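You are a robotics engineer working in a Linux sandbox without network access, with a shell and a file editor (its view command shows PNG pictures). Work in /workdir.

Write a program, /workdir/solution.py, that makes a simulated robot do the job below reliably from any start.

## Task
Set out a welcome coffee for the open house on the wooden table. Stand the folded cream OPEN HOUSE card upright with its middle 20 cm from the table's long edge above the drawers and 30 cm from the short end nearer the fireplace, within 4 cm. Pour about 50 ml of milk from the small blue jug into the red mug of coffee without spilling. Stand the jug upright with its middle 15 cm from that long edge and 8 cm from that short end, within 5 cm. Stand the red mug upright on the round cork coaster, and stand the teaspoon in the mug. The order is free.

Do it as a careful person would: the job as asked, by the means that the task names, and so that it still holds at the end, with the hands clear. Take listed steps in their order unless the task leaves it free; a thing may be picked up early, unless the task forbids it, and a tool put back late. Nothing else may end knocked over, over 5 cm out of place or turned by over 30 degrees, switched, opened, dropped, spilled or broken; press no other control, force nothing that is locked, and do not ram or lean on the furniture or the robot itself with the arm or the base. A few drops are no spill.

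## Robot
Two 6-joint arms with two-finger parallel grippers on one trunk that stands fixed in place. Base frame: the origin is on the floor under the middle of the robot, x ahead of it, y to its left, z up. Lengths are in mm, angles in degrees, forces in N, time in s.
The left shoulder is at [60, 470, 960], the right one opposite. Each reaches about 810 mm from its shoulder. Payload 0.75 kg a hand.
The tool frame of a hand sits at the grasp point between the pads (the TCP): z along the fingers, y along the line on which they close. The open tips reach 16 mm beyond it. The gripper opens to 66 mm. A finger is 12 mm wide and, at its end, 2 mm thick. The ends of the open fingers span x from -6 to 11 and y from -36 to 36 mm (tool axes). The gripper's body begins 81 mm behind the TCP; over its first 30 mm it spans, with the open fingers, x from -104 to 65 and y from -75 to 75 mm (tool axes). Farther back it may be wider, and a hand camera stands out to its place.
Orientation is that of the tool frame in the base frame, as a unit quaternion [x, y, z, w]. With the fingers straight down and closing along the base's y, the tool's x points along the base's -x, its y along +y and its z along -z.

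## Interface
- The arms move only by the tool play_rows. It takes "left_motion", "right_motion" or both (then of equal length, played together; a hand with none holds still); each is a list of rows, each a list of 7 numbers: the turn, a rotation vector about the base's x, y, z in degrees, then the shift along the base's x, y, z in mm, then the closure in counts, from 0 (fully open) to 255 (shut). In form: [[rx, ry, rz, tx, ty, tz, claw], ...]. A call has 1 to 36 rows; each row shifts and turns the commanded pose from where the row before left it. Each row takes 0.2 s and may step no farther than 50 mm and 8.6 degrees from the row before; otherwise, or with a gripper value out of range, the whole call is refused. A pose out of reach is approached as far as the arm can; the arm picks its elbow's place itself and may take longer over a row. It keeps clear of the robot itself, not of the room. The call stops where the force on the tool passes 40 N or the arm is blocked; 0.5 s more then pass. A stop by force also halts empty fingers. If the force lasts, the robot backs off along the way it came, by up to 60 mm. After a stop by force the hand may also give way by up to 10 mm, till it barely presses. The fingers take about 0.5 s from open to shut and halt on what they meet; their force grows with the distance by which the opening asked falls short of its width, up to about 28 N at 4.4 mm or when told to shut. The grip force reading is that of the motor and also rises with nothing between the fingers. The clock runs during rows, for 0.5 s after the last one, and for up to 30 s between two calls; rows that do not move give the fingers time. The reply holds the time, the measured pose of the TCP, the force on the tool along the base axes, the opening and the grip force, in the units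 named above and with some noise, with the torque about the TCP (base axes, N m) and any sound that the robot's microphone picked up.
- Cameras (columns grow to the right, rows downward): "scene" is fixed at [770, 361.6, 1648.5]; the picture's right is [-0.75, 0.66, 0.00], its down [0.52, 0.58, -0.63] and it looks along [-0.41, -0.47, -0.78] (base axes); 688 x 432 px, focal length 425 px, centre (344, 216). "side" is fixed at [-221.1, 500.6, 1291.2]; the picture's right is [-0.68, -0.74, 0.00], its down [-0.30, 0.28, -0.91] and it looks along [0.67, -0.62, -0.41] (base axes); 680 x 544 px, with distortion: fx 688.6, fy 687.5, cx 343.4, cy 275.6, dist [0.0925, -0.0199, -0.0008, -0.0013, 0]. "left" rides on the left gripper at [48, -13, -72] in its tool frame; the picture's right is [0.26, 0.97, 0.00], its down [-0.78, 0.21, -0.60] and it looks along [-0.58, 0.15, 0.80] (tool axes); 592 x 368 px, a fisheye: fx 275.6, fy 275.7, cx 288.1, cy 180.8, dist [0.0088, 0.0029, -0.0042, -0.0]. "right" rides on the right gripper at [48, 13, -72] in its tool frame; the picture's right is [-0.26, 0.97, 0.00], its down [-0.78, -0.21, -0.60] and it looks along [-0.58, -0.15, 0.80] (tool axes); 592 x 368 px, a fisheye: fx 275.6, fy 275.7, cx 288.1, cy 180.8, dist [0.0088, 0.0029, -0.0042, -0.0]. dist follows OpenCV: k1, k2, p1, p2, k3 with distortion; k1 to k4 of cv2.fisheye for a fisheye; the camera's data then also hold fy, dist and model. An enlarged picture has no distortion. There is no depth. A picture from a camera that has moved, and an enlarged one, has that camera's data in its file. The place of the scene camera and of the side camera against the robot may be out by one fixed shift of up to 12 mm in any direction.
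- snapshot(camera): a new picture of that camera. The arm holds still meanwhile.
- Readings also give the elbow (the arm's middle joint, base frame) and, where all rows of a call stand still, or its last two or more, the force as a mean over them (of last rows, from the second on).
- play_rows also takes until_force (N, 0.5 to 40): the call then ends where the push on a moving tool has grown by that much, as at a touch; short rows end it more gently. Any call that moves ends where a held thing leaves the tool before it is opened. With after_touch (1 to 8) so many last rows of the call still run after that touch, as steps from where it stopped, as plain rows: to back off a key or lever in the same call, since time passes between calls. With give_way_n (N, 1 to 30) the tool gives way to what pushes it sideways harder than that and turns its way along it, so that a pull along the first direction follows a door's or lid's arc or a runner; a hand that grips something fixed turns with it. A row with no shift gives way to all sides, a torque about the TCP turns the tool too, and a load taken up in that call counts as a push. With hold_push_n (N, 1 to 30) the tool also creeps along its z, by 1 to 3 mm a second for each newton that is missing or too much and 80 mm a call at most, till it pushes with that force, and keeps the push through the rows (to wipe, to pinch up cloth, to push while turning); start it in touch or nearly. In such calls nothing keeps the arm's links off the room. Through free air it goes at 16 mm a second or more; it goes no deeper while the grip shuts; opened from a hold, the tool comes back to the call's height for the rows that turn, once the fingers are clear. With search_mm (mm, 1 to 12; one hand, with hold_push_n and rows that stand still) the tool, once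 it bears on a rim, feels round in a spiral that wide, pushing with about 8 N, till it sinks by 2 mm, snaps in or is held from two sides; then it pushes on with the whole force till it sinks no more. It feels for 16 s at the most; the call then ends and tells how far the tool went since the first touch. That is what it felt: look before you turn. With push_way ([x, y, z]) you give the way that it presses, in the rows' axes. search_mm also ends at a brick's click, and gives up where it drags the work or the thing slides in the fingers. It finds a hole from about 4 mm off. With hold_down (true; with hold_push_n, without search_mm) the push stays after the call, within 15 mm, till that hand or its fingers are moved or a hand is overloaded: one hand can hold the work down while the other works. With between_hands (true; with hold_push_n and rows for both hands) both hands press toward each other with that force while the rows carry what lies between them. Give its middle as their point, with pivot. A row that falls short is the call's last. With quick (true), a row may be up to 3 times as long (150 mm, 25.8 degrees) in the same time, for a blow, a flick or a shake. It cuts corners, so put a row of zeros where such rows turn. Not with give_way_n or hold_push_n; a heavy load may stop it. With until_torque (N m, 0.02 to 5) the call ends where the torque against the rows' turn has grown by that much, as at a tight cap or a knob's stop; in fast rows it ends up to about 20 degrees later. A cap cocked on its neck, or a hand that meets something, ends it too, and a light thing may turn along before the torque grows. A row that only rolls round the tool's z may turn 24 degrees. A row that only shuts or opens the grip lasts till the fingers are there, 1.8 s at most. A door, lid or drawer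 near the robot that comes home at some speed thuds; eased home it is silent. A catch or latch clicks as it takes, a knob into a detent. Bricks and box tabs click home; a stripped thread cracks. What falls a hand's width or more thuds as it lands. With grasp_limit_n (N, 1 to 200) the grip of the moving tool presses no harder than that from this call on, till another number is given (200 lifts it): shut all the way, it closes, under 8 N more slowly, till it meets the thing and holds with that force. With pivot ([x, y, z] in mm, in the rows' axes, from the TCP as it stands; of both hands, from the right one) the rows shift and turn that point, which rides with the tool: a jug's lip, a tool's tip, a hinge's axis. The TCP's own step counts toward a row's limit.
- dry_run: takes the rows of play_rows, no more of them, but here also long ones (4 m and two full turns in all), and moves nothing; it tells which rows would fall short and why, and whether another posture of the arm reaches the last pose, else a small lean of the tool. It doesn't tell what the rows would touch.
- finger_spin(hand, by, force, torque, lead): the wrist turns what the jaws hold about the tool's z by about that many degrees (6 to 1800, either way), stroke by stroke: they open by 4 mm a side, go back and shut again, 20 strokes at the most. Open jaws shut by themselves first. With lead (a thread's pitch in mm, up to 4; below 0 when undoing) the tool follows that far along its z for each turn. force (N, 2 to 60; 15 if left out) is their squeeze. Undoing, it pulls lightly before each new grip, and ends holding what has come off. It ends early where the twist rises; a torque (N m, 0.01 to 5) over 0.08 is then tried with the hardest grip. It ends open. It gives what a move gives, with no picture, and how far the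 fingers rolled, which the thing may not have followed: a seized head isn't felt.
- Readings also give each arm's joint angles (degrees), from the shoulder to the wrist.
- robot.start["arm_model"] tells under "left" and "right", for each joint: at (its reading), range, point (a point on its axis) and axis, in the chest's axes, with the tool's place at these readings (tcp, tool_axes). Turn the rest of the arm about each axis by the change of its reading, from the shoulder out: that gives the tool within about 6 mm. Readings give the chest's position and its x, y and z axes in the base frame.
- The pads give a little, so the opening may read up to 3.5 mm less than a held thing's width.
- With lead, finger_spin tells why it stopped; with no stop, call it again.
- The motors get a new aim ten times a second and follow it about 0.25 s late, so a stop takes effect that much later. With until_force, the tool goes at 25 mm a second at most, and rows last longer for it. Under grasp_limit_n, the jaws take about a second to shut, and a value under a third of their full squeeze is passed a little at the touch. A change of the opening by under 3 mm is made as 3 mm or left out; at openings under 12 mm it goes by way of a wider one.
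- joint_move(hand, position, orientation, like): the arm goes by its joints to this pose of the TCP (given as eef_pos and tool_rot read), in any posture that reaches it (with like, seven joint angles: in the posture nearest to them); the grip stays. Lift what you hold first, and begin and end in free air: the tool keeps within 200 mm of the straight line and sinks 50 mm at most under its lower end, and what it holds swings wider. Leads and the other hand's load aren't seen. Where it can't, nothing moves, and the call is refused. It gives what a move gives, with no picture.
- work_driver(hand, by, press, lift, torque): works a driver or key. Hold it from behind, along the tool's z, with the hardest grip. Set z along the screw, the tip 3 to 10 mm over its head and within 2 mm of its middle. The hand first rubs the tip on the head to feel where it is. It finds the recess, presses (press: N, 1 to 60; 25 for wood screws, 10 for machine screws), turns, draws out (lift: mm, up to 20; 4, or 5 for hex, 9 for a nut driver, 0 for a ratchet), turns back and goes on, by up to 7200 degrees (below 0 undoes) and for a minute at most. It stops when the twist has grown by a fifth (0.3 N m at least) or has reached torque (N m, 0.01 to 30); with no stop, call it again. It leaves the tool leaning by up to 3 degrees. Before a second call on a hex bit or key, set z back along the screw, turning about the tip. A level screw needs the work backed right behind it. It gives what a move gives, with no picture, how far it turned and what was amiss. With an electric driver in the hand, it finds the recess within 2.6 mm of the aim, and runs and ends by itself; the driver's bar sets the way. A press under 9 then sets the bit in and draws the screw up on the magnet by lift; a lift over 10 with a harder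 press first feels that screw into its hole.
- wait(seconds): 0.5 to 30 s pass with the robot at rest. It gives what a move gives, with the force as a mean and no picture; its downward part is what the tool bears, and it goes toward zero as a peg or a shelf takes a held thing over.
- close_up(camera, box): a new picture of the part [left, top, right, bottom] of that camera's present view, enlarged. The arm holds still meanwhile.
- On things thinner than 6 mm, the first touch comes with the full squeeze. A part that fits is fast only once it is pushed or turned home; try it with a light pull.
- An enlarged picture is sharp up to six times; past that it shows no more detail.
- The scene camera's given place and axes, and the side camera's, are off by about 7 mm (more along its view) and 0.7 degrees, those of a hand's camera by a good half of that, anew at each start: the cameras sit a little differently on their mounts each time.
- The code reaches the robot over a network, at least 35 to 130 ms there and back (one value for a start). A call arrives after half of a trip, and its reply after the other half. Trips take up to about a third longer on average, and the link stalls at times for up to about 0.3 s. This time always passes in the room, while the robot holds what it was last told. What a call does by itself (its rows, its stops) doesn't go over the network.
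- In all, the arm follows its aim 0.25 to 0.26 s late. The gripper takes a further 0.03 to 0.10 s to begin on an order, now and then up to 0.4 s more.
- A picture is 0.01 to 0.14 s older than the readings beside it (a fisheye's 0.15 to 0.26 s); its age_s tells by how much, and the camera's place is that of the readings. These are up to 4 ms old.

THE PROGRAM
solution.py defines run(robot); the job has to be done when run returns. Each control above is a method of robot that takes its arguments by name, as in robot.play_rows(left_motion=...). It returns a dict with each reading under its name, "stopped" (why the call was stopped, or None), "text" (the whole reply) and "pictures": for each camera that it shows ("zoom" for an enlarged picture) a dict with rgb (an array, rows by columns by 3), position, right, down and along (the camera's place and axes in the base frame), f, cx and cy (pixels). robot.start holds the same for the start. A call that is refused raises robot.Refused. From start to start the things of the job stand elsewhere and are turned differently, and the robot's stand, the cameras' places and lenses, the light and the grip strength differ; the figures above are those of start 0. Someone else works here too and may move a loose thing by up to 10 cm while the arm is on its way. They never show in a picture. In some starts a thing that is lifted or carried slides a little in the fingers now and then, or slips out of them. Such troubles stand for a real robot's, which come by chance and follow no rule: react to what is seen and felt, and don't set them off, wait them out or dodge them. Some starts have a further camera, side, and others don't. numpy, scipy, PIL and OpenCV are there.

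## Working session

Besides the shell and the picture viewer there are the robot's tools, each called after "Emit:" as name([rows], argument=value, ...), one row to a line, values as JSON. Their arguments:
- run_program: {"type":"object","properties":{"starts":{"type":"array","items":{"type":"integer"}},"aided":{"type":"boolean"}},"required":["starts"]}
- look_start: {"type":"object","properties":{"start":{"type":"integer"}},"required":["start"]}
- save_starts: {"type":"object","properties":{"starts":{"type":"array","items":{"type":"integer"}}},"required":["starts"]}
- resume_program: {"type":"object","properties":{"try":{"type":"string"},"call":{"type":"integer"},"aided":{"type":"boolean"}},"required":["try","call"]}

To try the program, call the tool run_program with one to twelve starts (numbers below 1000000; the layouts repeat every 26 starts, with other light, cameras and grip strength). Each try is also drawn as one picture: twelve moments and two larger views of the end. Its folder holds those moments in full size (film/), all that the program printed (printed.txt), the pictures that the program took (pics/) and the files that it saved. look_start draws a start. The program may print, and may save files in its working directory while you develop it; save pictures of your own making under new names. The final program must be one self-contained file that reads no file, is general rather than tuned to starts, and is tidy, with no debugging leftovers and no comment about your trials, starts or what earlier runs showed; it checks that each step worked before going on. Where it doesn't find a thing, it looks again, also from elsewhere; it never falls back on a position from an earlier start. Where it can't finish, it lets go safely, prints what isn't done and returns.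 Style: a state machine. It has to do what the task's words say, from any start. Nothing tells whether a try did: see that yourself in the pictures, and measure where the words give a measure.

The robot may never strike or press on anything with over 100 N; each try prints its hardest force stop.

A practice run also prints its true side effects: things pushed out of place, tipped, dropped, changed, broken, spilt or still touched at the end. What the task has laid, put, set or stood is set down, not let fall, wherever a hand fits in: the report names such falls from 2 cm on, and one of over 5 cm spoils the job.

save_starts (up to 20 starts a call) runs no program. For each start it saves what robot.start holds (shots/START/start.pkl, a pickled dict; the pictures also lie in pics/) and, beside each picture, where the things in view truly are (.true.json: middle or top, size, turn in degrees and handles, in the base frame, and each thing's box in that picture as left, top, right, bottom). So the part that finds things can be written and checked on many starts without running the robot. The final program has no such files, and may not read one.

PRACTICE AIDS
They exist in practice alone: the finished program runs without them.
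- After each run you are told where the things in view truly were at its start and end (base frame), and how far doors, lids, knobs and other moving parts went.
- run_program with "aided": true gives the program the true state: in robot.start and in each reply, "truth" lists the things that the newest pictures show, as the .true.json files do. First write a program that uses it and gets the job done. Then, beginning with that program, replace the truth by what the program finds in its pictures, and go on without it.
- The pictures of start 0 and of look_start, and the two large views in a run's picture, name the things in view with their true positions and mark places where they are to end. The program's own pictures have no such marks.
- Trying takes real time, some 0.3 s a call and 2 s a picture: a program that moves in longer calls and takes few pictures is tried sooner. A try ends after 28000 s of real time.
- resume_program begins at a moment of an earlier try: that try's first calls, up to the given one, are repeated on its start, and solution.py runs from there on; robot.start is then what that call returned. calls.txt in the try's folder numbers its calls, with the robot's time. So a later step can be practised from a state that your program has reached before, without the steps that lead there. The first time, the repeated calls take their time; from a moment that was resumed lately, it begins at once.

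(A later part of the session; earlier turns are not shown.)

```bash
cd /workdir; cat src/30_vision.py src/40_arm.py
```

```text
# ----------------------------------------------------------------------------
# Vision: outlines of the shapes are laid over the pictures and fitted to edges.
# ----------------------------------------------------------------------------

class Thing(Placed):
    def __init__(self, shape, guess, parent=None):
        super().__init__(guess, parent)
        self.shape = shape

    def place(self, T, parent):
        self.put(inv(parent.T) @ T, parent)

    @property
    def yaw(self):
        return yaw_of(self.T)

    @property
    def cloud(self):
        return apply(self.T, self.shape.cloud)

    def gap(self, points):
        return self.shape.gap(apply(inv(self.T), points))

    def hides(self, points, eye):
        """Which of the points lie behind this thing."""
        back = inv(self.T)
        p, eye = apply(back, points), apply(back, eye)
        way = unit(eye - p)
        nearest = ((self.shape.middle - p) * way).sum(-1, keepdims=True)
        farthest = np.linalg.norm(eye - p, axis=-1, keepdims=True)
        depth = np.clip(nearest + np.linspace(-1, 1, 15) * self.shape.extent, 4, farthest)
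        return self.shape.bulk(p[:, None] + way[:, None] * depth[..., None]).min(1, initial=99) < 0.5

    def outline(self, eye, parts=None):
        """Each part with the points and outward normals of its visible outline. That of a handle counts only
        where it stands well out from the body's."""
        T = self.T
        local = apply(inv(T), eye)
        for part in parts or self.shape.parts:
            p, n = part.outline(local)
            depth = np.arange(-90, 91, 6.0) if isinstance(part, Skin) else np.arange(6, 91, 6.0)
            ray = (p + 1.5 * n)[:, None] + unit(local - p)[:, None] * depth[:, None]
            clear = 5 if part not in self.shape.body else 0 if isinstance(part, Skin) else -2
            keep = self.shape.bulk(ray).min(1) > clear
            if keep.any():
                yield part, apply(T, p[keep]), n[keep] @ T[:3, :3].T


def camera_pose(data):
    u, _, v = np.linalg.svd(np.column_stack([data["right"], data["down"], data["along"]]))
    return pose(u @ v, data["position"])


class Picture:
    """A picture, its lens and the estimated place of its camera."""

    def __init__(self, data, camera):
        self.camera = camera
        self.rgb = cv2.GaussianBlur(np.asarray(data["rgb"], np.float32), (0, 0), 0.6)
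        self.focal = np.array([data["f"], data.get("fy", data["f"])], float)
        self.centre = np.array([data["cx"], data["cy"]], float)
        self.model, self.dist = data.get("model"), data.get("dist")
        self.free = np.zeros(self.rgb.shape[:2], np.float32)
        self.free[3:-3, 3:-3] = 1
        if self.model == "fisheye":
            v, u = np.indices(self.free.shape)
            self.free[np.hypot(u - self.centre[0], v - self.centre[1]) > 1.08 * self.focal[0]] = 0
        self.tints = {}
        self.refresh()

    def refresh(self):
        self.T = self.camera.T
        self.eye = self.T[:3, 3]

    def project(self, points):
        q = (np.asarray(points, float) - self.eye) @ self.T[:3, :3]
        if self.model == "fisheye":
            r = np.maximum(np.hypot(q[..., 0], q[..., 1]), 1e-9)
            angle = np.arctan2(r, q[..., 2])
            bent = angle * np.polyval([*self.dist[::-1], 1], np.minimum(angle, 1.3) ** 2)
            xy = q[..., :2] * (bent / r)[..., None]
        else:
            xy = np.clip(q[..., :2] / np.maximum(q[..., 2:], 1e-3), -20, 20)
            if self.model:
                k1, k2, p1, p2, k3 = self.dist
                x, y = xy[..., 0], xy[..., 1]
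                r2 = np.minimum(x * x + y * y, 1.0)
                gain = np.polyval([k3, k2, k1, 1], r2)
                xy = np.stack([x * gain + 2 * p1 * x * y + p2 * (r2 + 2 * x * x),
                               y * gain + 2 * p2 * x * y + p1 * (r2 + 2 * y * y)], -1)
        return xy * self.focal + self.centre

    def pixel_size(self, points):
        return np.linalg.norm(np.asarray(points) - self.eye, axis=-1) / self.focal[0]

    def hide(self, clouds):
        """Leave out what lies behind these convex bodies."""
        for cloud in clouds:
            ahead = cloud[(cloud - self.eye) @ self.T[:3, 2] > 10]
            if len(ahead) > 2:
                hull = cv2.convexHull(np.round(self.project(ahead)).astype(np.int32))
                cv2.fillConvexPoly(self.free, hull, 0)
                cv2.polylines(self.free, [hull], True, 0, 5)

    def read(self, layer, pixels):
        """Values of a layer of the picture at an array of pixels."""
        flat = pixels.reshape(-1, 2).astype(np.float32)
        padded = np.zeros((len(flat) // 1024 + 1, 1024, 2), np.float32)
        padded.reshape(-1, 2)[:len(flat)] = flat
        values = cv2.remap(layer, padded, None, cv2.INTER_LINEAR)
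        return values.reshape(-1, *layer.shape[2:])[:len(flat)].reshape(pixels.shape[:-1] + layer.shape[2:])

    def likeness(self, kind, points):
        """The tint at points of the room, and whether they are in view."""
        if kind not in self.tints:
            self.tints[kind] = cv2.GaussianBlur(tint(self.rgb, kind), (0, 0), 0.7)
        pixels = self.project(points)
        return self.read(self.tints[kind], pixels), self.read(self.free, pixels) > 0.99

    def parted(self, kind, inside, outside):
        """The contrast between pairs of points on the two sides of an outline; zero where they are out of view."""
        if kind in METALS:
            pixels = self.project(np.stack([inside, outside]))
            return contrast(*self.read(self.rgb, pixels), kind) * (self.read(self.free, pixels) > 0.99).all(0)
        like, seen = self.likeness(kind, np.stack([inside, outside]))
        return (like[0] - like[1]) * seen.all(0)

    def edges(self, kind, points, normals, reach):
        """How far along its normal, within reach (mm), each outline point meets the edge of its colour."""
        size = self.pixel_size(points)
        step = np.maximum(size / 2, reach / 24)[:, None]
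        ticks = np.arange(-32, 33)
        pixels = self.project(points[:, None] + normals[:, None] * (step * ticks)[..., None])
        rgb, free = self.read(self.rgb, pixels), self.read(self.free, pixels) > 0.99
        offsets = step * ticks[4:-4]
        limit = np.maximum(reach, 2 * size)[:, None]
        drop = contrast(rgb[:, :-8], rgb[:, 8:], kind) * (free[:, :-8] & free[:, 8:] & (np.abs(offsets) <= limit))
        rows = np.arange(len(points))
        best = np.argmax(drop * (1 - 0.4 * (offsets / limit) ** 2), axis=1)
        slope = np.linalg.norm(rgb[:, 2:-6] - rgb[:, 6:-2], axis=-1) * (np.abs(np.arange(57) - best[:, None]) <= 4)
        peak = np.maximum(slope - 0.65 * slope.max(1, keepdims=True), 0) + 1e-9
        return (peak * offsets).sum(1) / peak.sum(1), drop[rows, best] > 0.22, free[:, 28] & free[:, 36]


def agreement(picture, thing, twists, parts=None, slack=2.2):
    """How well the outline parts the thing's colour from the ground, with the thing moved by each of
    many twists about the base's origin. A handle that is seen counts for more than one that is hidden."""
    total, count = np.zeros(len(twists)), 0
    for part, p, n in thing.outline(picture.eye, parts):
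        share = len(p)
        keep = np.linspace(0, share - 1, min(share, max(50, 4000 // len(twists)))).astype(int)
        p, n = p[keep], n[keep] * np.maximum(slack, 1.3 * picture.pixel_size(p[keep]))[:, None]
        moved = p + twists[:, None, 3:]
        if twists[:, :3].any():
            moved = moved + np.cross(np.radians(twists[:, None, :3]), p)
        total += share * picture.parted(part.kind, moved - n, moved + n).mean(1)
        count += share * (1 if part in thing.shape.body else 0.4)
    return total / max(count, 1)


def evidence(pictures, thing):
    """How well a thing's outline agrees with the pictures just where it is believed to be."""
    return sum(agreement(p, thing, np.zeros((1, 6)))[0] for p in pictures)


def slides(radius, step):
    grid = square_grid(radius, step)
    return np.hstack([0 * grid, grid])


def sweep(pictures, shape, start, radius, step=4.0):
    """Slide and turn a shape to where its outline agrees best with the pictures: (score, pose)."""
    tried = slides(radius, step)
    if isinstance(shape, (Vessel, Disc)):
        scores = sum(agreement(p, Thing(shape, start), tried, shape.body, 0.7 * step) for p in pictures)
        start = twisted(start, tried[scores.argmax()])
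        tried = slides(2, 2)
    best = -np.inf, None
    for angle in np.arange(0, shape.turns or 1, shape.turn_step):
        trial = Thing(shape, start @ pose(rot_z(angle)))
        scores = sum(agreement(p, trial, tried) for p in pictures)
        if scores.max() > best[0]:
            best = scores.max(), twisted(trial.T, tried[scores.argmax()])
    return best


def search(pictures, shape, around, radius, tries=4):
    """The likeliest place of a shape on the level through `around`: (score, pose)."""
    step = 4.0
    spots = square_grid(radius, step) + around
    side = math.isqrt(len(spots))
    ring = np.round(circle(1.8 * shape.radius / step, 0, 10)[:, :2]).astype(int)
    blobs = np.zeros((side, side), np.float32)
    for picture in pictures:
        pixels = picture.project(spots + shape.middle).reshape(side, side, 2)
        rgb = cv2.GaussianBlur(picture.read(picture.rgb, pixels), (0, 0), 0.2 * shape.radius / step)
        apart = np.array([contrast(rgb, np.roll(rgb, shift, (0, 1)), shape.kind) for shift in ring])
        blobs += (apart.mean(0) - 0.5 * apart.std(0)) * picture.read(picture.free, pixels)
    blobs = cv2.GaussianBlur(blobs, (0, 0), 0.55 * shape.radius / step)
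    peaks = np.flatnonzero((blobs == cv2.dilate(blobs, np.ones((9, 9)))) & (blobs > 0.03))
    found = [sweep(pictures, shape, pose(None, spots[k]), shape.blob_error)
             for k in peaks[np.argsort(-blobs.ravel()[peaks])][:tries]]
    return max(found, key=first, default=(-np.inf, None))


def swing(pictures, thing):
    """Turn and slide a held thing between the fingers to where it agrees best with the pictures: (score, pose).
    A vessel may also sag, and slide farther."""
    hand, heavy = thing.parent.T, isinstance(thing.shape, Vessel)
    across = (square_grid(15, 3.0) if heavy else square_grid(8, 2.0))[:, [0, 2, 1]] @ hand[:3, :3].T
    tried, best = np.hstack([0 * across, across]), (-np.inf, None)
    for angle, sag in itertools.product(range(-36, 37, 2), range(-12, 13, 6) if heavy else [0]):
        trial = Thing(thing.shape, hand @ pose(rot_y(angle) @ rot_x(sag)) @ thing.local)
        scores = sum(agreement(p, trial, tried) for p in pictures)
        scores -= 0.006 * np.linalg.norm(across, axis=1) + 0.002 * abs(angle) + 0.004 * abs(sag)
        if scores.max() > best[0]:
            best = scores.max(), twisted(trial.T, tried[scores.argmax()])
    return best


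def align(belief, picture, things, cov):
    """Try places for a camera that is known only roughly (cov: of its twist), and take the one that agrees best."""
    cov = cov + 1e-6 * np.eye(6)
    random = np.random.default_rng(0)
    best, root = np.zeros(6), np.linalg.cholesky(cov)
    picture.refresh()
    for scale, count in ((1.3, 1200), (0.6, 400), (0.3, 300), (0.15, 200)):
        twists = np.vstack([best, best + scale * random.standard_normal((count, 6)) @ root.T])
        scores = sum(agreement(picture, t, -twists, slack=1.5 + 2.5 * scale) for t in things)
        scores -= 0.008 * (np.linalg.solve(root, twists.T) ** 2).sum(0)
        best = twists[scores.argmax()]
    own = picture.camera
    while own not in belief.blocks:
        own = own.parent
    own.value = own.value + np.linalg.solve(own.lever(), best)
    picture.refresh()


def adjust(belief, pictures, things, reaches=(7, 5, 3.5, 2.5, 1.8, 1.5), blockers=()):
    """Fit the belief's values to the edges in the pictures. Returns the covariance after the fit and,
    by thing, picture and part, the shares of the outline that met an edge and that were in view."""
    prior = np.linalg.inv(belief.cov)
    for reach in reaches:
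        shares = [np.zeros((len(pictures), len(thing.shape.parts), 2)) for thing in things]
        found = [(np.zeros((0, len(prior))), *np.zeros((3, 0)))]
        levers = [belief.lever(thing) for thing in things]
        for i, picture in enumerate(pictures):
            picture.refresh()
            own = belief.lever(picture.camera)
            for j, thing in enumerate(things):
                outline = list(thing.outline(picture.eye))
                whole = sum(len(p) for _, p, _ in outline)
                for part, p, n in outline:
                    count = max(len(p), 40 if isinstance(part, Skin) else 15)
                    keep = picture.read(picture.free, picture.project(p)) > 0.99
                    for other in blockers:
                        if other is not thing and keep.any():
                            keep[keep] = ~other.hides(p[keep], picture.eye)
                    if not keep.any():
                        continue
                    p, n = p[keep], n[keep]
                    offset, met, seen = picture.edges(part.kind, p, n, reach)
                    sigma = np.hypot(0.5 * picture.pixel_size(p), 0.35)
                    close = met & seen & (np.abs(offset) < 2.5 * sigma)
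                    shares[j][i, thing.shape.parts.index(part)] = close.sum() / count, seen.sum() / count
                    rows = np.hstack([np.radians(np.cross(p, n)), n])[met] @ (levers[j] - own)
                    found.append((rows, offset[met], sigma[met], np.full(met.sum(), min(1.0, 50 / whole))))
        A, want, sigma, weight = map(np.concatenate, zip(*found))
        step = np.zeros(len(prior))
        for scale in (0.8 * reach, 0.5 * reach, 0.3 * reach, 0.25 * reach):
            w = weight / sigma ** 2 / (1 + ((A @ step - want) / np.maximum(scale, 1.3 * sigma)) ** 2) ** 2
            cov = np.linalg.inv(prior + A.T @ (A * w[:, None]))
            step = cov @ (prior @ (belief.mean - belief.values) + A.T @ (w * want))
        belief.assume(belief.values + step)
    for picture in pictures:
        picture.refresh()
    return (cov + cov.T) / 2, shares


def find_corner(pictures, inside, blockers):
    """The corner of the table near the points `inside`, from the edges that the pictures agree on at the table's
    height; the long edge faces the robot. Returns (score, pose): x runs from the long edge inward, y outward along
    the long edge."""
    step, centre = 3.0, np.r_[inside.mean(0)[:2], TABLE_Z]
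    grid = square_grid(540, step) + centre
    side = math.isqrt(len(grid))
    maps = []
    for picture in pictures:
        picture.refresh()
        pixels = picture.project(grid)
        seen = (picture.read(picture.free, pixels) > 0.99) & (picture.pixel_size(grid) < 3.5)
        for thing in blockers:
            shadow = thing.cloud
            share = (picture.eye[2] - TABLE_Z) / np.maximum(picture.eye[2] - shadow[:, 2:], 10)
            shadow = (picture.eye + (shadow - picture.eye) * share - grid[0])[:, :2] / step
            hull = cv2.convexHull(shadow.astype(np.int32))
            seen &= cv2.fillConvexPoly(np.ones((side, side), np.uint8), hull, 0).ravel() > 0
        colour = np.log(picture.read(picture.rgb, pixels) + 15)
        maps.append(np.column_stack([colour, seen]).astype(np.float32).reshape(side, side, 4))
    best, middle = (0.0, None), (side - 1) / 2
    outward = bearing(centre)
    for yaw in np.arange(outward - 60, outward + 60, 1.0):
        sums = np.zeros((2, 2, side, side), np.float32)
        for flat in maps:
            turned = cv2.warpAffine(flat, cv2.getRotationMatrix2D((middle, middle), yaw, 1), (side, side))
            for k, run in enumerate(((1, 13), (13, 1))):
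                smooth = cv2.blur(turned, run)
                a, b = np.roll(smooth, 1, 1 - k), np.roll(smooth, -1, 1 - k)
                seen = np.minimum(a[..., 3], b[..., 3]) > 0.995
                change = functools.reduce(np.maximum, cv2.split(cv2.absdiff(a, b))[:3])
                sums[k] += np.minimum(change / 0.3, 1) * seen, seen
        edge = sums[:, 0] / (sums[:, 1] + 0.7)
        long_edge = cv2.boxFilter(edge[0], -1, (1, 170), anchor=(0, 169), borderType=cv2.BORDER_CONSTANT)
        short_edge = cv2.boxFilter(edge[1], -1, (110, 1), anchor=(0, 0), borderType=cv2.BORDER_CONSTANT)
        frame = standing(centre, yaw, TABLE_Z)
        local = apply(inv(frame), inside)
        ticks = (np.arange(side) - middle) * step
        room_x, room_y = local[:, 0].min() - ticks[None], ticks[:, None] - local[:, 1].max()
        facing = ticks[None] - inv(frame)[0, 3] > 150
        score = (long_edge + short_edge) * (facing & (room_x > 8) & (room_x < 200) & (room_y > 8) & (room_y < 200))
        row, column = np.unravel_index(score.argmax(), score.shape)
        if score.max() > best[0]:
            best = score.max(), frame @ pose(None, [ticks[column], ticks[row], 0])
    return best


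def handle_shows(picture, poses):
    """For each pose of the spoon, how clearly its handle shows as a strip unlike the ground on both its sides."""
    x = np.arange(76, 115, 3.0)
    half, z = (np.interp(x, Spoon.stations[:, 0], Spoon.stations[:, k]) for k in (1, 2))
    spine = np.array([apply(T, np.column_stack([x, 0 * x, z])) for T in poses])
    broadside = np.cross(poses[:, None, :3, 0], unit(picture.eye - spine))
    across = unit(broadside)
    wide = half * np.abs((across * poses[:, None, :3, 1]).sum(-1)) + np.maximum(2.5, 1.5 * picture.pixel_size(spine))
    pixels = picture.project([spine + side * across * wide[..., None] for side in (-1, 0, 1)])
    left, middle, right = picture.read(picture.rgb, pixels)
    apart = np.minimum(contrast(middle, left, "shiny"), contrast(middle, right, "shiny")) * (1 - tint(middle, "red"))
    return (apart * (picture.read(picture.free, pixels) > 0.99).all(0) * (broadside ** 2).sum(-1)).mean(1)


LEVELS = np.arange(30, 88, 0.25)


def waterline(picture, mug, blockers):
    """For each of the levels, how clearly the mug's far wall changes there from the drink to bare china."""
    picture.camera, mug, belief = Placed(picture.T), Thing(MUG, mug.T), Belief()
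    belief.admit(mug, [0.3, 0.3, 1, 2, 2, 2])
    adjust(belief, [picture], [mug], (4, 2.5, 1.5, 1))
    eye = apply(inv(mug.T), picture.eye)
    ring = np.array([MUG_BORE * heading(bearing(eye) + a) for a in range(116, 245, 4)])
    wall = ring + np.arange(LEVELS[0] - 1, LEVELS[-1] + 1.1, 0.25)[:, None, None] * UP
    mouth = wall + (eye - wall) * (MUG.height - wall[..., 2:]) / (eye[2] - wall[..., 2:])
    points = apply(mug.T, wall)
    pixels = picture.project(points)
    seen = (np.hypot(mouth[..., 0], mouth[..., 1]) < MUG_BORE - 1.5) & (picture.read(picture.free, pixels) > 0.99)
    # The handle's upper joint shows through the wall as a red mark.
    seen &= np.linalg.norm((wall - [MUG_BORE, 0, 80]) / [14, 14, 4], axis=-1) > 1
    for thing in blockers:
        hidden = thing.hides(points[::8].reshape(-1, 3), picture.eye).reshape(-1, len(ring))
        seen &= ~np.repeat(hidden, 8, 0)[:len(wall)]
    if not seen[-24:].any():
        return np.zeros(len(LEVELS))
    red, _, blue = np.moveaxis(np.log(picture.read(picture.rgb, pixels) + 20), -1, 0)
    warm = red - blue
    china = np.median(warm[-24:][seen[-24:]])
    step = np.clip(np.maximum((warm[:-8] - warm[8:]) / 0.25, (blue[8:] - blue[:-8]) / 0.8), 0, 1)
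    return (step * np.clip(1.6 - np.abs(warm[8:] - china) / 0.2, 0, 1) * seen[8:] * seen[:-8]).mean(1)


# ----------------------------------------------------------------------------
# The arm: kinematics and body.
# ----------------------------------------------------------------------------

FULL_OPENING, EMPTY_OPENING = 66.0, 1.0
FLANGE = np.array([[0, 0, 1], [0, 1, 0], [-1, 0, 0.0]])


def box_points(x, y, z, spacing=16.0):
    ticks = [np.linspace(a, b, int((b - a) / spacing) + 2) for a, b in (x, y, z)]
    grid = np.stack(np.meshgrid(*ticks, indexing="ij"), -1)
    on_face = np.ones(grid.shape[:3], bool)
    on_face[1:-1, 1:-1, 1:-1] = False
    return grid[on_face]


# A finger, from its tip back: z, least and greatest x, least and greatest distance from its pad.
FINGER = np.array([(16, -1.7, 8.1, -0.3, 1.4), (-14, -11.9, 14.5, 2.4, 13), (-42, -22, 22, 3, 35),
                   (-58, -20, 24, 3, 42), (-81, -16, 20, 3, 42)])
PALM = [box_points((-28, 32), (-75, 75), (-111, -81)), box_points((36, 65), (-25, 25), (-92, -66)),
        box_points((-104, -30), (-25, 25), (-140, -85)), box_points((-35, 30), (-30, 30), (-235, -111), 25)]
PALM_POINTS = np.vstack(PALM)


def finger_corners(side, opening, sections=FINGER):
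    return np.array([[[x0, y0, z], [x1, y0, z], [x1, y1, z], [x0, y1, z]]
                     for z, x0, x1, y0, y1 in sections]) * [1, side, 1] + [0, side * opening / 2, 0]


@functools.cache
def finger_points(opening):
    rails = [finger_corners(side, opening)[:, k] for side in (1, -1) for k in range(4)]
    return np.vstack([polyline(rail, 7.0) for rail in rails])


class FingerTips:
    """The ends of the two fingers, as the hand's own camera sees them."""

    def __init__(self, opening):
        self.parts = self.body = [Wedge(finger_corners(side, opening, FINGER[:2]).reshape(-1, 3)) for side in (1, -1)]

    def bulk(self, p):
        return np.full(p.shape[:-1], 99.0)


class Wedge:
    """A convex body between four front and four back corners; its back has no outline."""

    kind = "dark"

    def __init__(self, corners):
        self.corners = corners

    def outline(self, eye):
        view = self.corners - eye
        flat = view @ tool_axes(view.mean(0), np.array([1.0, 0, 0]))
        hull = cv2.convexHull((flat[:, :2] / flat[:, 2:]).astype(np.float32), returnPoints=False).ravel()
        points, normals = [], []
        for a, b in zip(hull, np.roll(hull, -1)):
            if min(a, b) < 4:
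                line = polyline(self.corners[[a, b]], 1.0)
                line = (line[1:] + line[:-1]) / 2
                n = unit(np.cross(view[a], view[b]))
                points.append(line)
                normals.append(np.tile(-np.sign(n @ view.mean(0)) * n, (len(line), 1)))
        return np.vstack(points), np.vstack(normals)


class Kinematics:
    """A six-joint arm with a spherical wrist, measured from the robot's own model of itself."""

    JOINTS = [0, 1, 3, 4, 5, 6]

    def __init__(self, model, chest):
        at, axis, point = (np.array(model[k])[self.JOINTS] for k in ("at", "axis", "point"))
        self.low, self.high = np.array(model["range"])[self.JOINTS].T
        self.shoulder = np.round(chest) + point[1]
        self.upper, self.fore = length(point[2] - point[1]), length(point[4] - point[2])
        self.hand = length(model["tcp"] - point[4])
        self.crook = math.degrees(math.acos((point[2] - point[1])[2] / self.upper)) - at[1]
        if (point[2] - point[1])[:2] @ (point[4] - point[1])[:2] < 0:
            self.crook = -self.crook - 2 * at[1]
        mirror = np.sign(axis[0, 2])
        self.signs = np.array([mirror, 1, 1, mirror, 1, mirror])

    def chain(self, q):
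        """The tool's pose, and a point on and the axis of each joint."""
        a = q * self.signs
        waist = rot_z(a[0])
        elbow = self.shoulder + waist @ rot_y(a[1] + self.crook)[:, 2] * self.upper
        fore = waist @ rot_y(a[1] + a[2] - 90)
        wrist = elbow + fore[:, 0] * self.fore
        bent = fore @ rot_x(a[3]) @ rot_y(a[4])
        tool = pose(bent @ rot_x(a[5]) @ FLANGE, wrist + bent[:, 0] * self.hand)
        points = np.array([self.shoulder, self.shoulder, elbow, wrist, wrist, wrist])
        axes = np.array([UP, waist[:, 1], waist[:, 1], fore[:, 0], bent[:, 1], bent[:, 0]]) * self.signs[:, None]
        return tool, points, axes

    def tool(self, q):
        return self.chain(q)[0]

    def jacobian(self, q, point):
        """The twist about a point of the hand for one degree of each joint."""
        _, points, axes = self.chain(q)
        return np.vstack([axes.T, np.radians(np.cross(axes, point - points)).T])

    def solve(self, T):
        """The joint angles for tool poses, with the elbow up and the wrist bent down; NaN where there are none."""
        R = T[..., :3, :3] @ FLANGE.T
        x, y, z = np.moveaxis(T[..., :3, 3] - self.hand * R[..., 0] - self.shoulder, -1, 0)
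        cosine = (x * x + y * y + z * z - self.upper ** 2 - self.fore ** 2) / (2 * self.upper * self.fore)
        bend = np.arccos(np.where(np.abs(cosine) < 0.999, cosine, np.nan))
        raised = np.arctan2(np.hypot(x, y), z) - np.arctan2(self.fore * np.sin(bend), self.upper + self.fore * cosine)
        waist = np.arctan2(y, x)
        cw, sw, cp, sp = (f(a)[..., None] for a in (waist, raised + bend - np.pi / 2) for f in (np.cos, np.sin))
        outward, across = cw * R[..., 0, :] + sw * R[..., 1, :], cw * R[..., 1, :] - sw * R[..., 0, :]
        along, above = cp * outward - sp * R[..., 2, :], sp * outward + cp * R[..., 2, :]
        wrist = [np.arctan2(across[..., 0], -above[..., 0]), np.arccos(np.clip(along[..., 0], -1, 1)),
                 np.arctan2(along[..., 1], along[..., 2])]
        angles = np.degrees(np.stack([waist, raised, bend, *wrist], -1))
        return (angles + [0, -self.crook, self.crook, 0, 0, 0]) * self.signs

    def leeway(self, q):
        """How many degrees the joints are from their limits and a straight wrist. A stretched elbow counts too,
        as its friction then reads like a blow."""
        low = np.maximum(self.low, [-np.inf, -np.inf, -np.inf, -np.inf, 8, -np.inf])
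        elbow = np.interp(q[..., 2] - self.crook, (0, 10, 39, 180), (-10, 0, 3, 144))
        return np.nan_to_num(np.minimum(np.minimum(q - low, self.high - q).min(-1), elbow), nan=-99)

    def skeleton(self, q):
        """Points spread over the hand and along the arm's links."""
        tool, points, _ = self.chain(q)
        hand = np.vstack([PALM_POINTS[::5], finger_points(40)[::8]])
        return np.vstack([apply(tool, hand), polyline(points[1:4], 30)])

    def bodies(self, T, q, opening):
        """The arm as convex clouds of points: the fingers first."""
        points = self.chain(q)[1]
        parts = [finger_corners(side, opening).reshape(-1, 3) for side in (1, -1)] + PALM
        cube = box_points(*[(-30, 30)] * 3, 99)
        links = [np.vstack([points[a] + cube, points[b] + cube]) for a, b in ((2, 3), (1, 2))]
        return [apply(T, part) for part in parts] + links
```

```bash
cd /workdir; cat src/45_motion.py src/50_room.py
```

```text
# ----------------------------------------------------------------------------
# Motion.
# ----------------------------------------------------------------------------

class Trouble(Exception):
    """A step did not work out."""


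# How far the command runs ahead of each joint while it turns in its positive and its negative direction.
LEAD = np.array([[0.15, -0.35, 0.1, 0.2, 0.2, 0.2], [-0.15, -2.6, -0.75, -0.2, -0.4, -0.2]])


class Arm:
    """One arm, moved along paths of true joint angles in spite of its soft joints."""

    def __init__(self, link, name):
        start = link.robot.start
        self.link, self.name, self.other = link, name, None
        self.kinematics = Kinematics(start["arm_model"][name], start["chest position"])
        self.joints = Joints(self.kinematics)
        self.take_in(start)
        self.hand = Placed(np.eye(4), self.joints)
        self.camera = Placed(inv(self.hand.T) @ camera_pose(start["pictures"][name]), self.hand)
        self.reset()
        self.claw, self.load = 255 * (1 - self.opening / FULL_OPENING), None

    def reset(self):
        """Forget the command and what has been learnt about its lead."""
        self.command, self.lead = None, LEAD.copy()

    def take_in(self, reply):
        self.joints.read = np.array(reply[self.name + "_joint angles"], float)[Kinematics.JOINTS]
        self.opening = reply[self.name + "_width"]

    @property
    def q(self):
        return self.joints.read + self.joints.value

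    def tool(self, q):
        return self.kinematics.tool(q) @ self.hand.local

    def solve(self, T):
        return self.kinematics.solve(T @ inv(self.hand.local))

    def leeway(self, T):
        return self.kinematics.leeway(self.solve(T))

    def straight(self, poses, leeway, spacing=12.0):
        """The joint path along straight lines through tool poses; None if the arm cannot follow it."""
        steps = [poses[0]]
        for A, B in zip(poses, poses[1:]):
            twist = twist_between(A, B)
            count = math.ceil(max(length(twist[3:]), 3 * length(twist[:3]), 1) / spacing)
            steps += [twisted(A, twist * k / count) for k in range(1, count + 1)]
        path = self.solve(np.array(steps))
        if self.kinematics.leeway(path[1:]).min() > leeway and np.abs(np.diff(path, axis=0)).max() < 2.5 * spacing:
            return path
        return None

    def anchor(self):
        """Rows count from the commanded pose. Where that isn't known, command the one that holds the arm still."""
        if self.command is None:
            self.command = self.joints.read + self.lead.mean(0)
            T = self.kinematics.tool(self.command)
            with contextlib.suppress(Trouble):
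                self.link.call("joint_move", hand=self.name, position=T[:3, 3].tolist(),
                               orientation=Rotation.from_matrix(T[:3, :3]).as_quat().tolist(),
                               like=np.insert(self.command, 2, 0).tolist())
        return self.command

    def play(self, commands, still=0, **options):
        """Send joint commands, one a row."""
        rows, before = [], self.kinematics.tool(self.anchor())
        for command in commands:
            now = self.kinematics.tool(command)
            twist = twist_between(before, now)
            count = math.ceil(max(length(twist[:3]) / 8.4, length(twist[3:]) / 48, 1e-3))
            rows += [[*map(float, twist / count), round(self.claw)]] * count
            before, self.command = now, command
        rows += [[0.0] * 6 + [round(self.claw)]] * still
        for k in range(0, len(rows), 36):
            reply = self.link.call("play_rows", **{self.name + "_motion": rows[k:k + 36]}, **options)
            if reply["stopped"] or "out of reach" in reply["text"]:
                self.command = None
                raise Trouble(f"the {self.name} arm was stopped: {reply['stopped'] or 'out of reach'}")

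    def follow(self, path, speed, learn=True):
        """Go along a joint path at this speed (mm/s), with a gentle start and end."""
        path = np.vstack([self.q, path]) - self.joints.value
        tools = [self.kinematics.tool(q) for q in path]
        steps = [twist_between(A, B) for A, B in zip(tools, tools[1:])]
        run = np.r_[0, np.cumsum([max(length(s[3:]), 4.5 * length(s[:3]), 1e-3) for s in steps])]
        count = math.ceil(run[-1] / (0.2 * speed)) + 2
        pace = np.minimum(np.minimum(np.arange(count), np.arange(count)[::-1]) + 1, 3)
        marks = np.cumsum(pace) / pace.sum() * run[-1]
        here, ahead, commands = path[0], self.anchor() - path[0], []
        for q in np.stack([np.interp(marks, run, c) for c in path.T], -1):
            ahead = np.clip(ahead + 12 * (q - here), self.lead[1], self.lead[0])
            commands.append(q + ahead)
            here = q
        self.play(commands, still=1)
        if (np.abs(self.command - self.joints.read - LEAD.mean(0)) > (LEAD[0] - LEAD[1]) / 2 + 2.6).any():
            self.reset()
        elif learn and speed <= 80:
            self.learn(ahead == self.lead)

    def learn(self, pulling):
        """Take the present lead of the joints that were last pulled one way as their lead for that way."""
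        self.lead = np.where(pulling, self.command - self.joints.read, self.lead)
        least = 0.4 * (LEAD[0] - LEAD[1])
        self.lead[0] = np.where(pulling[1], np.maximum(self.lead[0], self.lead[1] + least), self.lead[0])
        self.lead[1] = np.minimum(self.lead[1], self.lead[0] - least)
        self.lead = np.clip(self.lead, LEAD - 2, LEAD + 2)

    def settle(self, q, within):
        """Correct the joints one by one until the tool is this near (mm) to where they put it."""
        self.link.call("wait", seconds=0.5)
        for attempt in range(8):
            off = q - self.q
            effect = self.kinematics.jacobian(q, self.hand.at) * [[2], [2], [2], [1], [1], [1]]
            wrong = np.linalg.norm(effect, axis=0) * np.abs(off) > 0.45 * within
            error = length(effect @ off)
            if error < within or not wrong.any():
                return
            if attempt == 4 and error > 2.5 * within:
                self.reset()
            command, pulling = self.anchor(), np.array([wrong & (off > 0), wrong & (off < 0)])
            aim = np.where(wrong, q - self.joints.value + (pulling * self.lead).sum(0), command)
            self.play([(command + aim) / 2, aim], still=1)
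            self.learn(pulling)
        if error > 10:
            raise Trouble(f"the {self.name} arm does not get to its aim")

    def relax(self):
        """Stand still with the command drawn back from the joints' lead, so that the arm does not creep."""
        limit = (LEAD[0] - LEAD[1]) / 4
        command = self.anchor()
        self.play([command + np.clip(self.joints.read + self.lead.mean(0) - command, -limit, limit)], still=1)

    def go(self, poses, speed, within=None, learn=True):
        """Move the tool along straight lines through poses."""
        path = self.straight([self.hand.T, *poses], leeway=-6)
        if path is None:
            raise Trouble(f"the {self.name} arm cannot reach along its way")
        self.follow(path[1:], speed, learn)
        if within:
            self.settle(path[-1], within)

    def set_fingers(self, opening, force=200):
        self.claw = 255 * (1 - opening / FULL_OPENING)
        self.play([], still=3, grasp_limit_n=force)


class Link:
    """The connection to the robot; every reply brings the readings of both arms up to date."""

    def __init__(self, robot):
        self.robot = robot
        self.arms = [Arm(self, name) for name in ("left", "right")]
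        self.arms[0].other, self.arms[1].other = self.arms[::-1]

    def call(self, control, **arguments):
        try:
            reply = getattr(self.robot, control)(**arguments)
        except self.robot.Refused as refusal:
            raise Trouble(f"{control} was refused: {refusal}") from refusal
        for arm in self.arms:
            if arm.name + "_width" in reply:
                arm.take_in(reply)
        return reply


# ----------------------------------------------------------------------------
# The room: where things are, kept up to date from all cameras.
# ----------------------------------------------------------------------------

# Standard deviations of corrections: three turns, then three shifts.
ON_TABLE = [0.05, 0.05, 10, 6, 6, 0.1]
LEANING = [1.5, 1.5, 10, 6, 6, 1]
IN_HAND = [3, 3, 3, 3, 3, 3]
HAND_SLACK = np.array([0.3, 0.3, 0.3, 1.2, 1.2, 1.2])


def verdict(shares):
    """Whether a thing's outline met its edges in the pictures; None if it was hardly in view."""
    met, seen = np.moveaxis(shares, -1, 0)
    overall, clear_view = met.sum(0) > 0.5 * seen.sum(0) - 0.12, (met > np.maximum(0.6, 0.75 * seen)).any(0)
    return bool((overall | clear_view).all()) if seen.sum(0).max() > 0.25 else None


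class Room:
    """The things, the table's corner and the true places of cameras and hands."""

    def __init__(self, link):
        self.link, self.arms, self.belief = link, link.arms, Belief()
        self.table, self.slab = Placed(np.eye(4)), Thing(Slab(), np.eye(4))
        self.things, self.missing, self.sighted = {}, set(SHAPES), set()
        self.corner = self.free_area = self.spoon_turn = None
        self.cameras = {arm.name: arm.camera for arm in self.arms}
        self.lenses = link.robot.start["pictures"]
        self.fixed = [name for name in ("scene", "side") if name in self.lenses]
        for name in self.fixed:
            self.cameras[name] = Placed(camera_pose(self.lenses[name]))
            self.belief.admit(self.cameras[name], [0.6, 0.6, 0.6, 8, 8, 9])
        for arm in self.arms:
            self.belief.admit(arm.joints, [0.8, 1, 1, 2.5, 2.5, 2.5])
            self.belief.admit(arm.camera, [0.3, 0.3, 0.3, 3.5, 3.5, 3.5])

    @property
    def middle(self):
        """A point amid the things, or in front of the robot while none is known."""
        return np.median([t.at for t in self.things.values()] or [[450, 0, TABLE_Z]], axis=0)

    def riding_on(self, carrier):
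        return [t for t in self.things.values() if t.rides_on(carrier)]

    def spot(self, inward, along):
        """The point of the table that is so far from its long edge and from its short end."""
        return apply(self.corner, [inward, -along, 0])

    def measures(self, points):
        return apply(inv(self.corner), points)[..., :2] * [1, -1]

    def beyond_free_area(self, points):
        """How far points lie toward the table's clutter, or too near its edge."""
        measures = self.measures(points)
        return np.maximum(measures - self.free_area - 30, 3 * (30 - measures)).max(-1).clip(0)

    def layout(self):
        return {name: (t.parent, t.local) for name, t in self.things.items()}

    def changed_since(self, layout, by):
        """Whether a part of any thing has moved by so much against what carries it."""
        for name, thing in self.things.items():
            parent, before = layout.get(name, (None, None))
            if parent is not thing.parent:
                return True
            moves = apply(thing.local, thing.shape.cloud) - apply(before, thing.shape.cloud)
            if thing.shape is not DIPPED_SPOON and np.linalg.norm(moves, axis=1).max() > by:
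                return True
        return False

    def resting_poses(self, name, T):
        """How a thing may rest under a pose, from low to high: at the coaster's rim it is in doubt."""
        if name == "coaster" or "coaster" not in self.things:
            return [standing(T[:2, 3], yaw_of(T), TABLE_Z)]
        poses = [resting(SHAPES[name], T, self.things["coaster"].at, Disc.radius + more) for more in (-8, 0, 8)]
        return poses[:1] + [b for a, b in zip(poses, poses[1:]) if not np.allclose(a, b, atol=0.01)]

    def revise(self, thing, T, parent):
        """Believe a thing to be in another pose. A standing mug that seems turned was rather misjudged before,
        so the spoon in it goes on leaning the same way."""
        for rider in self.things.values():
            if rider.parent is thing and thing.parent is self.table:
                rider.put(pose(rot_z(thing.yaw - yaw_of(T))) @ rider.local, thing)
        thing.place(T, parent)

    def stand(self, name, T):
        """Believe a thing to rest under a pose."""
        rest = self.resting_poses(name, T)[0]
        thing = self.things.setdefault(name, Thing(SHAPES[name], rest))
        thing.shape = SHAPES[name]
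        self.revise(thing, rest, self.table)

    @contextlib.contextmanager
    def supposing(self, name, T):
        """Take a standing thing to be elsewhere for a while."""
        thing = self.things[name]
        real = thing.local
        thing.place(T, self.table)
        yield
        thing.put(real, self.table)

    def dip(self, turn, slope=31):
        """Believe the spoon to lean in the mug."""
        spoon = self.things["spoon"]
        self.belief.dismiss(spoon)
        spoon.shape, self.spoon_turn = DIPPED_SPOON, turn
        spoon.put(spoon_in_mug(turn, slope), self.things["mug"])

    def forget(self, name):
        self.missing.discard(name)
        if name in self.things:
            self.belief.dismiss(self.things.pop(name))

    def picture(self, name, focus=None):
        """A picture of a camera, enlarged on the points of focus; None if they are out of its view."""
        if focus is None:
            return self.masked(name, self.link.call("snapshot", camera=name)["pictures"][name])
        lens = Picture(self.lenses[name], self.cameras[name])
        size = np.array(lens.free.shape[::-1])
        pixels = lens.project(focus)
        middle, half = (pixels.max(0) + pixels.min(0)) / 2, np.maximum(np.ptp(pixels, axis=0) / 2 + 6, size / 14)
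        box = np.clip([middle - half, middle + half], 0, size).astype(int)
        if (box[1] - box[0]).min() < 24:
            return None
        return self.masked(name, self.link.call("close_up", camera=name, box=box.ravel().tolist())["pictures"]["zoom"])

    def masked(self, name, data):
        picture = Picture(data, self.cameras[name])
        for arm in self.arms:
            bodies = arm.kinematics.bodies(arm.hand.T, arm.q, arm.opening)
            picture.hide(bodies[:2] if arm.name == name else bodies)
        return picture

    def close_ups(self, things, margin):
        corners = box_points(*[(-margin, margin)] * 2, (0, 1), 999)
        focus = np.vstack([t.cloud[::3, None] + corners for t in things]).reshape(-1, 3)
        return [p for p in (self.picture(name, focus) for name in self.fixed) if p]

    def calibrate_mount(self, arm, pictures):
        """Find where the hand's camera sits from where it sees the finger tips; False if it does not see them."""
        tips = Thing(FingerTips(arm.opening), np.eye(4), arm.hand)
        for picture in pictures:
            picture.free[3:-3, 3:-3] = 1
            picture.refresh()
        shifts = np.vstack([square_grid(11, 1.0) + depth * UP for depth in range(-12, 13, 2)])
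        tried = np.hstack([0 * shifts, shifts @ arm.camera.T[:3, :3].T])
        scores = sum(agreement(p, tips, tried, slack=1.0) for p in pictures)
        arm.camera.value = arm.camera.value - np.r_[0, 0, 0, shifts[scores.argmax()]]
        cov, shares = adjust(self.belief, pictures, [tips], (2.5, 2, 1.5, 1, 1))
        if shares[0][..., 0].max(0).min() < 0.5:
            self.belief.assume(self.belief.mean)
            return False
        self.belief.cov, self.belief.mean = cov, self.belief.values
        return True

    def keep(self, picture):
        """Tie a picture of a hand's camera to the table for later use."""
        picture.camera = Placed(inv(self.table.T) @ picture.T, self.table)
        return picture

    def register(self, picture):
        """Fit the place of a kept picture to the things as they are now believed to stand."""
        belief = Belief()
        belief.admit(picture.camera, [0.5, 0.5, 0.5, 5, 5, 5])
        known = [t for name, t in self.things.items() if name not in self.missing]
        adjust(belief, [picture], known, blockers=self.blockers())

    def search_table(self, pictures, names):
        """Give each of these things its likeliest place anywhere on the table in front of the robot."""
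        for name in sorted(names):
            _, T = search(pictures, SHAPES[name], np.array([450, 0, TABLE_Z]), 500, tries=6)
            if T is not None:
                self.stand(name, T)
                self.missing.add(name)

    def fix_corner(self, pictures, goals):
        """Find the table's corner, and take the strip that the things and their goals span as free of clutter."""
        places = np.array([t.at for t in self.things.values()])
        score, corner = find_corner(pictures, places, self.blockers())
        if score < 0.5:
            return False
        self.corner = corner
        self.belief.dismiss(self.table)
        self.free_area = np.maximum(np.max(goals, axis=0), [0, self.measures(places)[:, 1].max()])
        return True

    def blockers(self):
        return [t for t in self.things.values() if t.shape.height > 30] + [self.slab]

    def fit(self, pictures):
        """Fit everything to the pictures; returns the covariance and a verdict by thing."""
        things = {name: t for name, t in self.things.items() if t.shape is not DIPPED_SPOON}
        for thing in things.values():
            thing.put(thing.local, thing.parent)
            at_rest = LEANING if lean(thing.T) > 1 else ON_TABLE
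            self.belief.admit(thing, at_rest if thing.parent is self.table else IN_HAND)
        cov, shares = adjust(self.belief, pictures, list(things.values()), blockers=self.blockers())
        return cov, dict(zip(things, map(verdict, shares)))

    def observe(self, arms, doubt=0.0):
        """Bring the belief up to date with pictures of these arms' cameras and the fixed ones."""
        for arm in arms:
            arm.relax()
            arm.hand.put(np.eye(4), arm.joints)
            self.belief.admit(arm.hand, HAND_SLACK * (1 if arm.load is None else 2))
        if self.corner is None:
            self.belief.admit(self.table, [1e-3, 1e-3, 3, 40, 40, 1e-3])
        near = [self.picture(arm.name) for arm in arms]
        if not self.things:
            return near
        pictures = near + self.close_ups(self.things.values(), 25)
        self.align_cameras(pictures, doubt)
        before = self.layout()
        cov, verdicts = self.fit(pictures)
        doubted = [name for name in verdicts if verdicts[name] is False]
        if any([self.seek(name, pictures) for name in doubted]):
            pictures = near + self.close_ups(self.things.values(), 25)
            cov, verdicts = self.fit(pictures)
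        self.belief.cov, self.belief.mean = cov, self.belief.values
        self.sighted = {name for name in verdicts if verdicts[name]}
        self.missing -= self.sighted
        for name in set(doubted) - self.sighted:
            thing, (parent, local) = self.things[name], before[name]
            earlier = Thing(thing.shape, local, parent)
            if parent is self.table:
                self.missing.add(name)
            if parent is self.table or evidence(pictures, earlier) > evidence(pictures, thing) - 0.1:
                self.revise(thing, earlier.T, parent)
        if self.spoon_turn is not None and "spoon" in self.missing and "mug" in self.sighted:
            self.seek_spoon_in_mug(pictures)
        return pictures

    def align_cameras(self, pictures, doubt):
        """Bring the cameras that are known too roughly for a fit near to their places."""
        things = [t for t in self.things.values() if t.parent is self.table]
        at_things = np.hstack([np.radians(np.cross(np.eye(3), self.middle).T), np.eye(3)])
        for picture in pictures:
            L = self.belief.lever(picture.camera)
            cov = L @ self.belief.cov @ L.T
            if np.trace(at_things @ cov @ at_things.T) > 7 ** 2:
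                align(self.belief, picture, things, cov + np.diag([0] * 3 + [doubt ** 2] * 3))

    def seek(self, name, pictures):
        """Search for a thing that isn't seen where it was believed to be; True if there is a likelier place."""
        thing = self.things[name]
        if thing.parent is self.table:
            pictures = pictures + self.close_ups([thing], 130)
            level = standing(thing.at, thing.yaw, TABLE_Z)
            found = [search(pictures, thing.shape, level[:3, 3], 200), sweep(pictures, thing.shape, level, 12)]
            rests = self.resting_poses(name, max(found, key=first)[1])
            score, T = max((sweep(pictures, thing.shape, rest, 12) for rest in rests), key=first)
        else:
            score, T = swing(pictures, thing)
        half_hidden = thing.parent is self.table and any(arm.load for arm in self.arms)
        if score < evidence(pictures, thing) + (0.2 if half_hidden else 0.03):
            return False
        self.revise(thing, T, thing.parent)
        return True

    def seek_spoon_in_mug(self, pictures):
        """See whether the spoon has stayed in the mug in which it was let go, and which way it leans."""
        swings, slopes = np.array(list(itertools.product(range(-60, 61, 3), range(22, 35, 3)))).T
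        poses = self.things["mug"].T @ list(map(spoon_in_mug, self.spoon_turn + swings, slopes))
        scores = sum(handle_shows(p, poses) for p in pictures) - np.abs(swings) / 300 - np.abs(slopes - 31) / 60
        if scores.max() > 0.25:
            self.dip(self.spoon_turn + swings[scores.argmax()], slopes[scores.argmax()])
            self.missing.discard("spoon")

    def level(self, arm, low, high):
        """The level of the drink between two bounds, as an arm's camera and the fixed ones see it; else None."""
        mug = self.things["mug"]
        focus = mug.at + box_points((-50, 50), (-50, 50), (60, 110), 999)
        pictures = [self.picture(name, focus) for name in (arm.name, *self.fixed)]
        scores = sum(waterline(p, mug, [self.things["jug"]]) for p in pictures if p) * (LEVELS > low) * (LEVELS < high)
        if scores.max() < 0.25:
            return None
        weights = np.maximum(scores - 0.6 * scores.max(), 0) * (np.abs(LEVELS - LEVELS[scores.argmax()]) < 2)
        return weights @ LEVELS / weights.sum()
```

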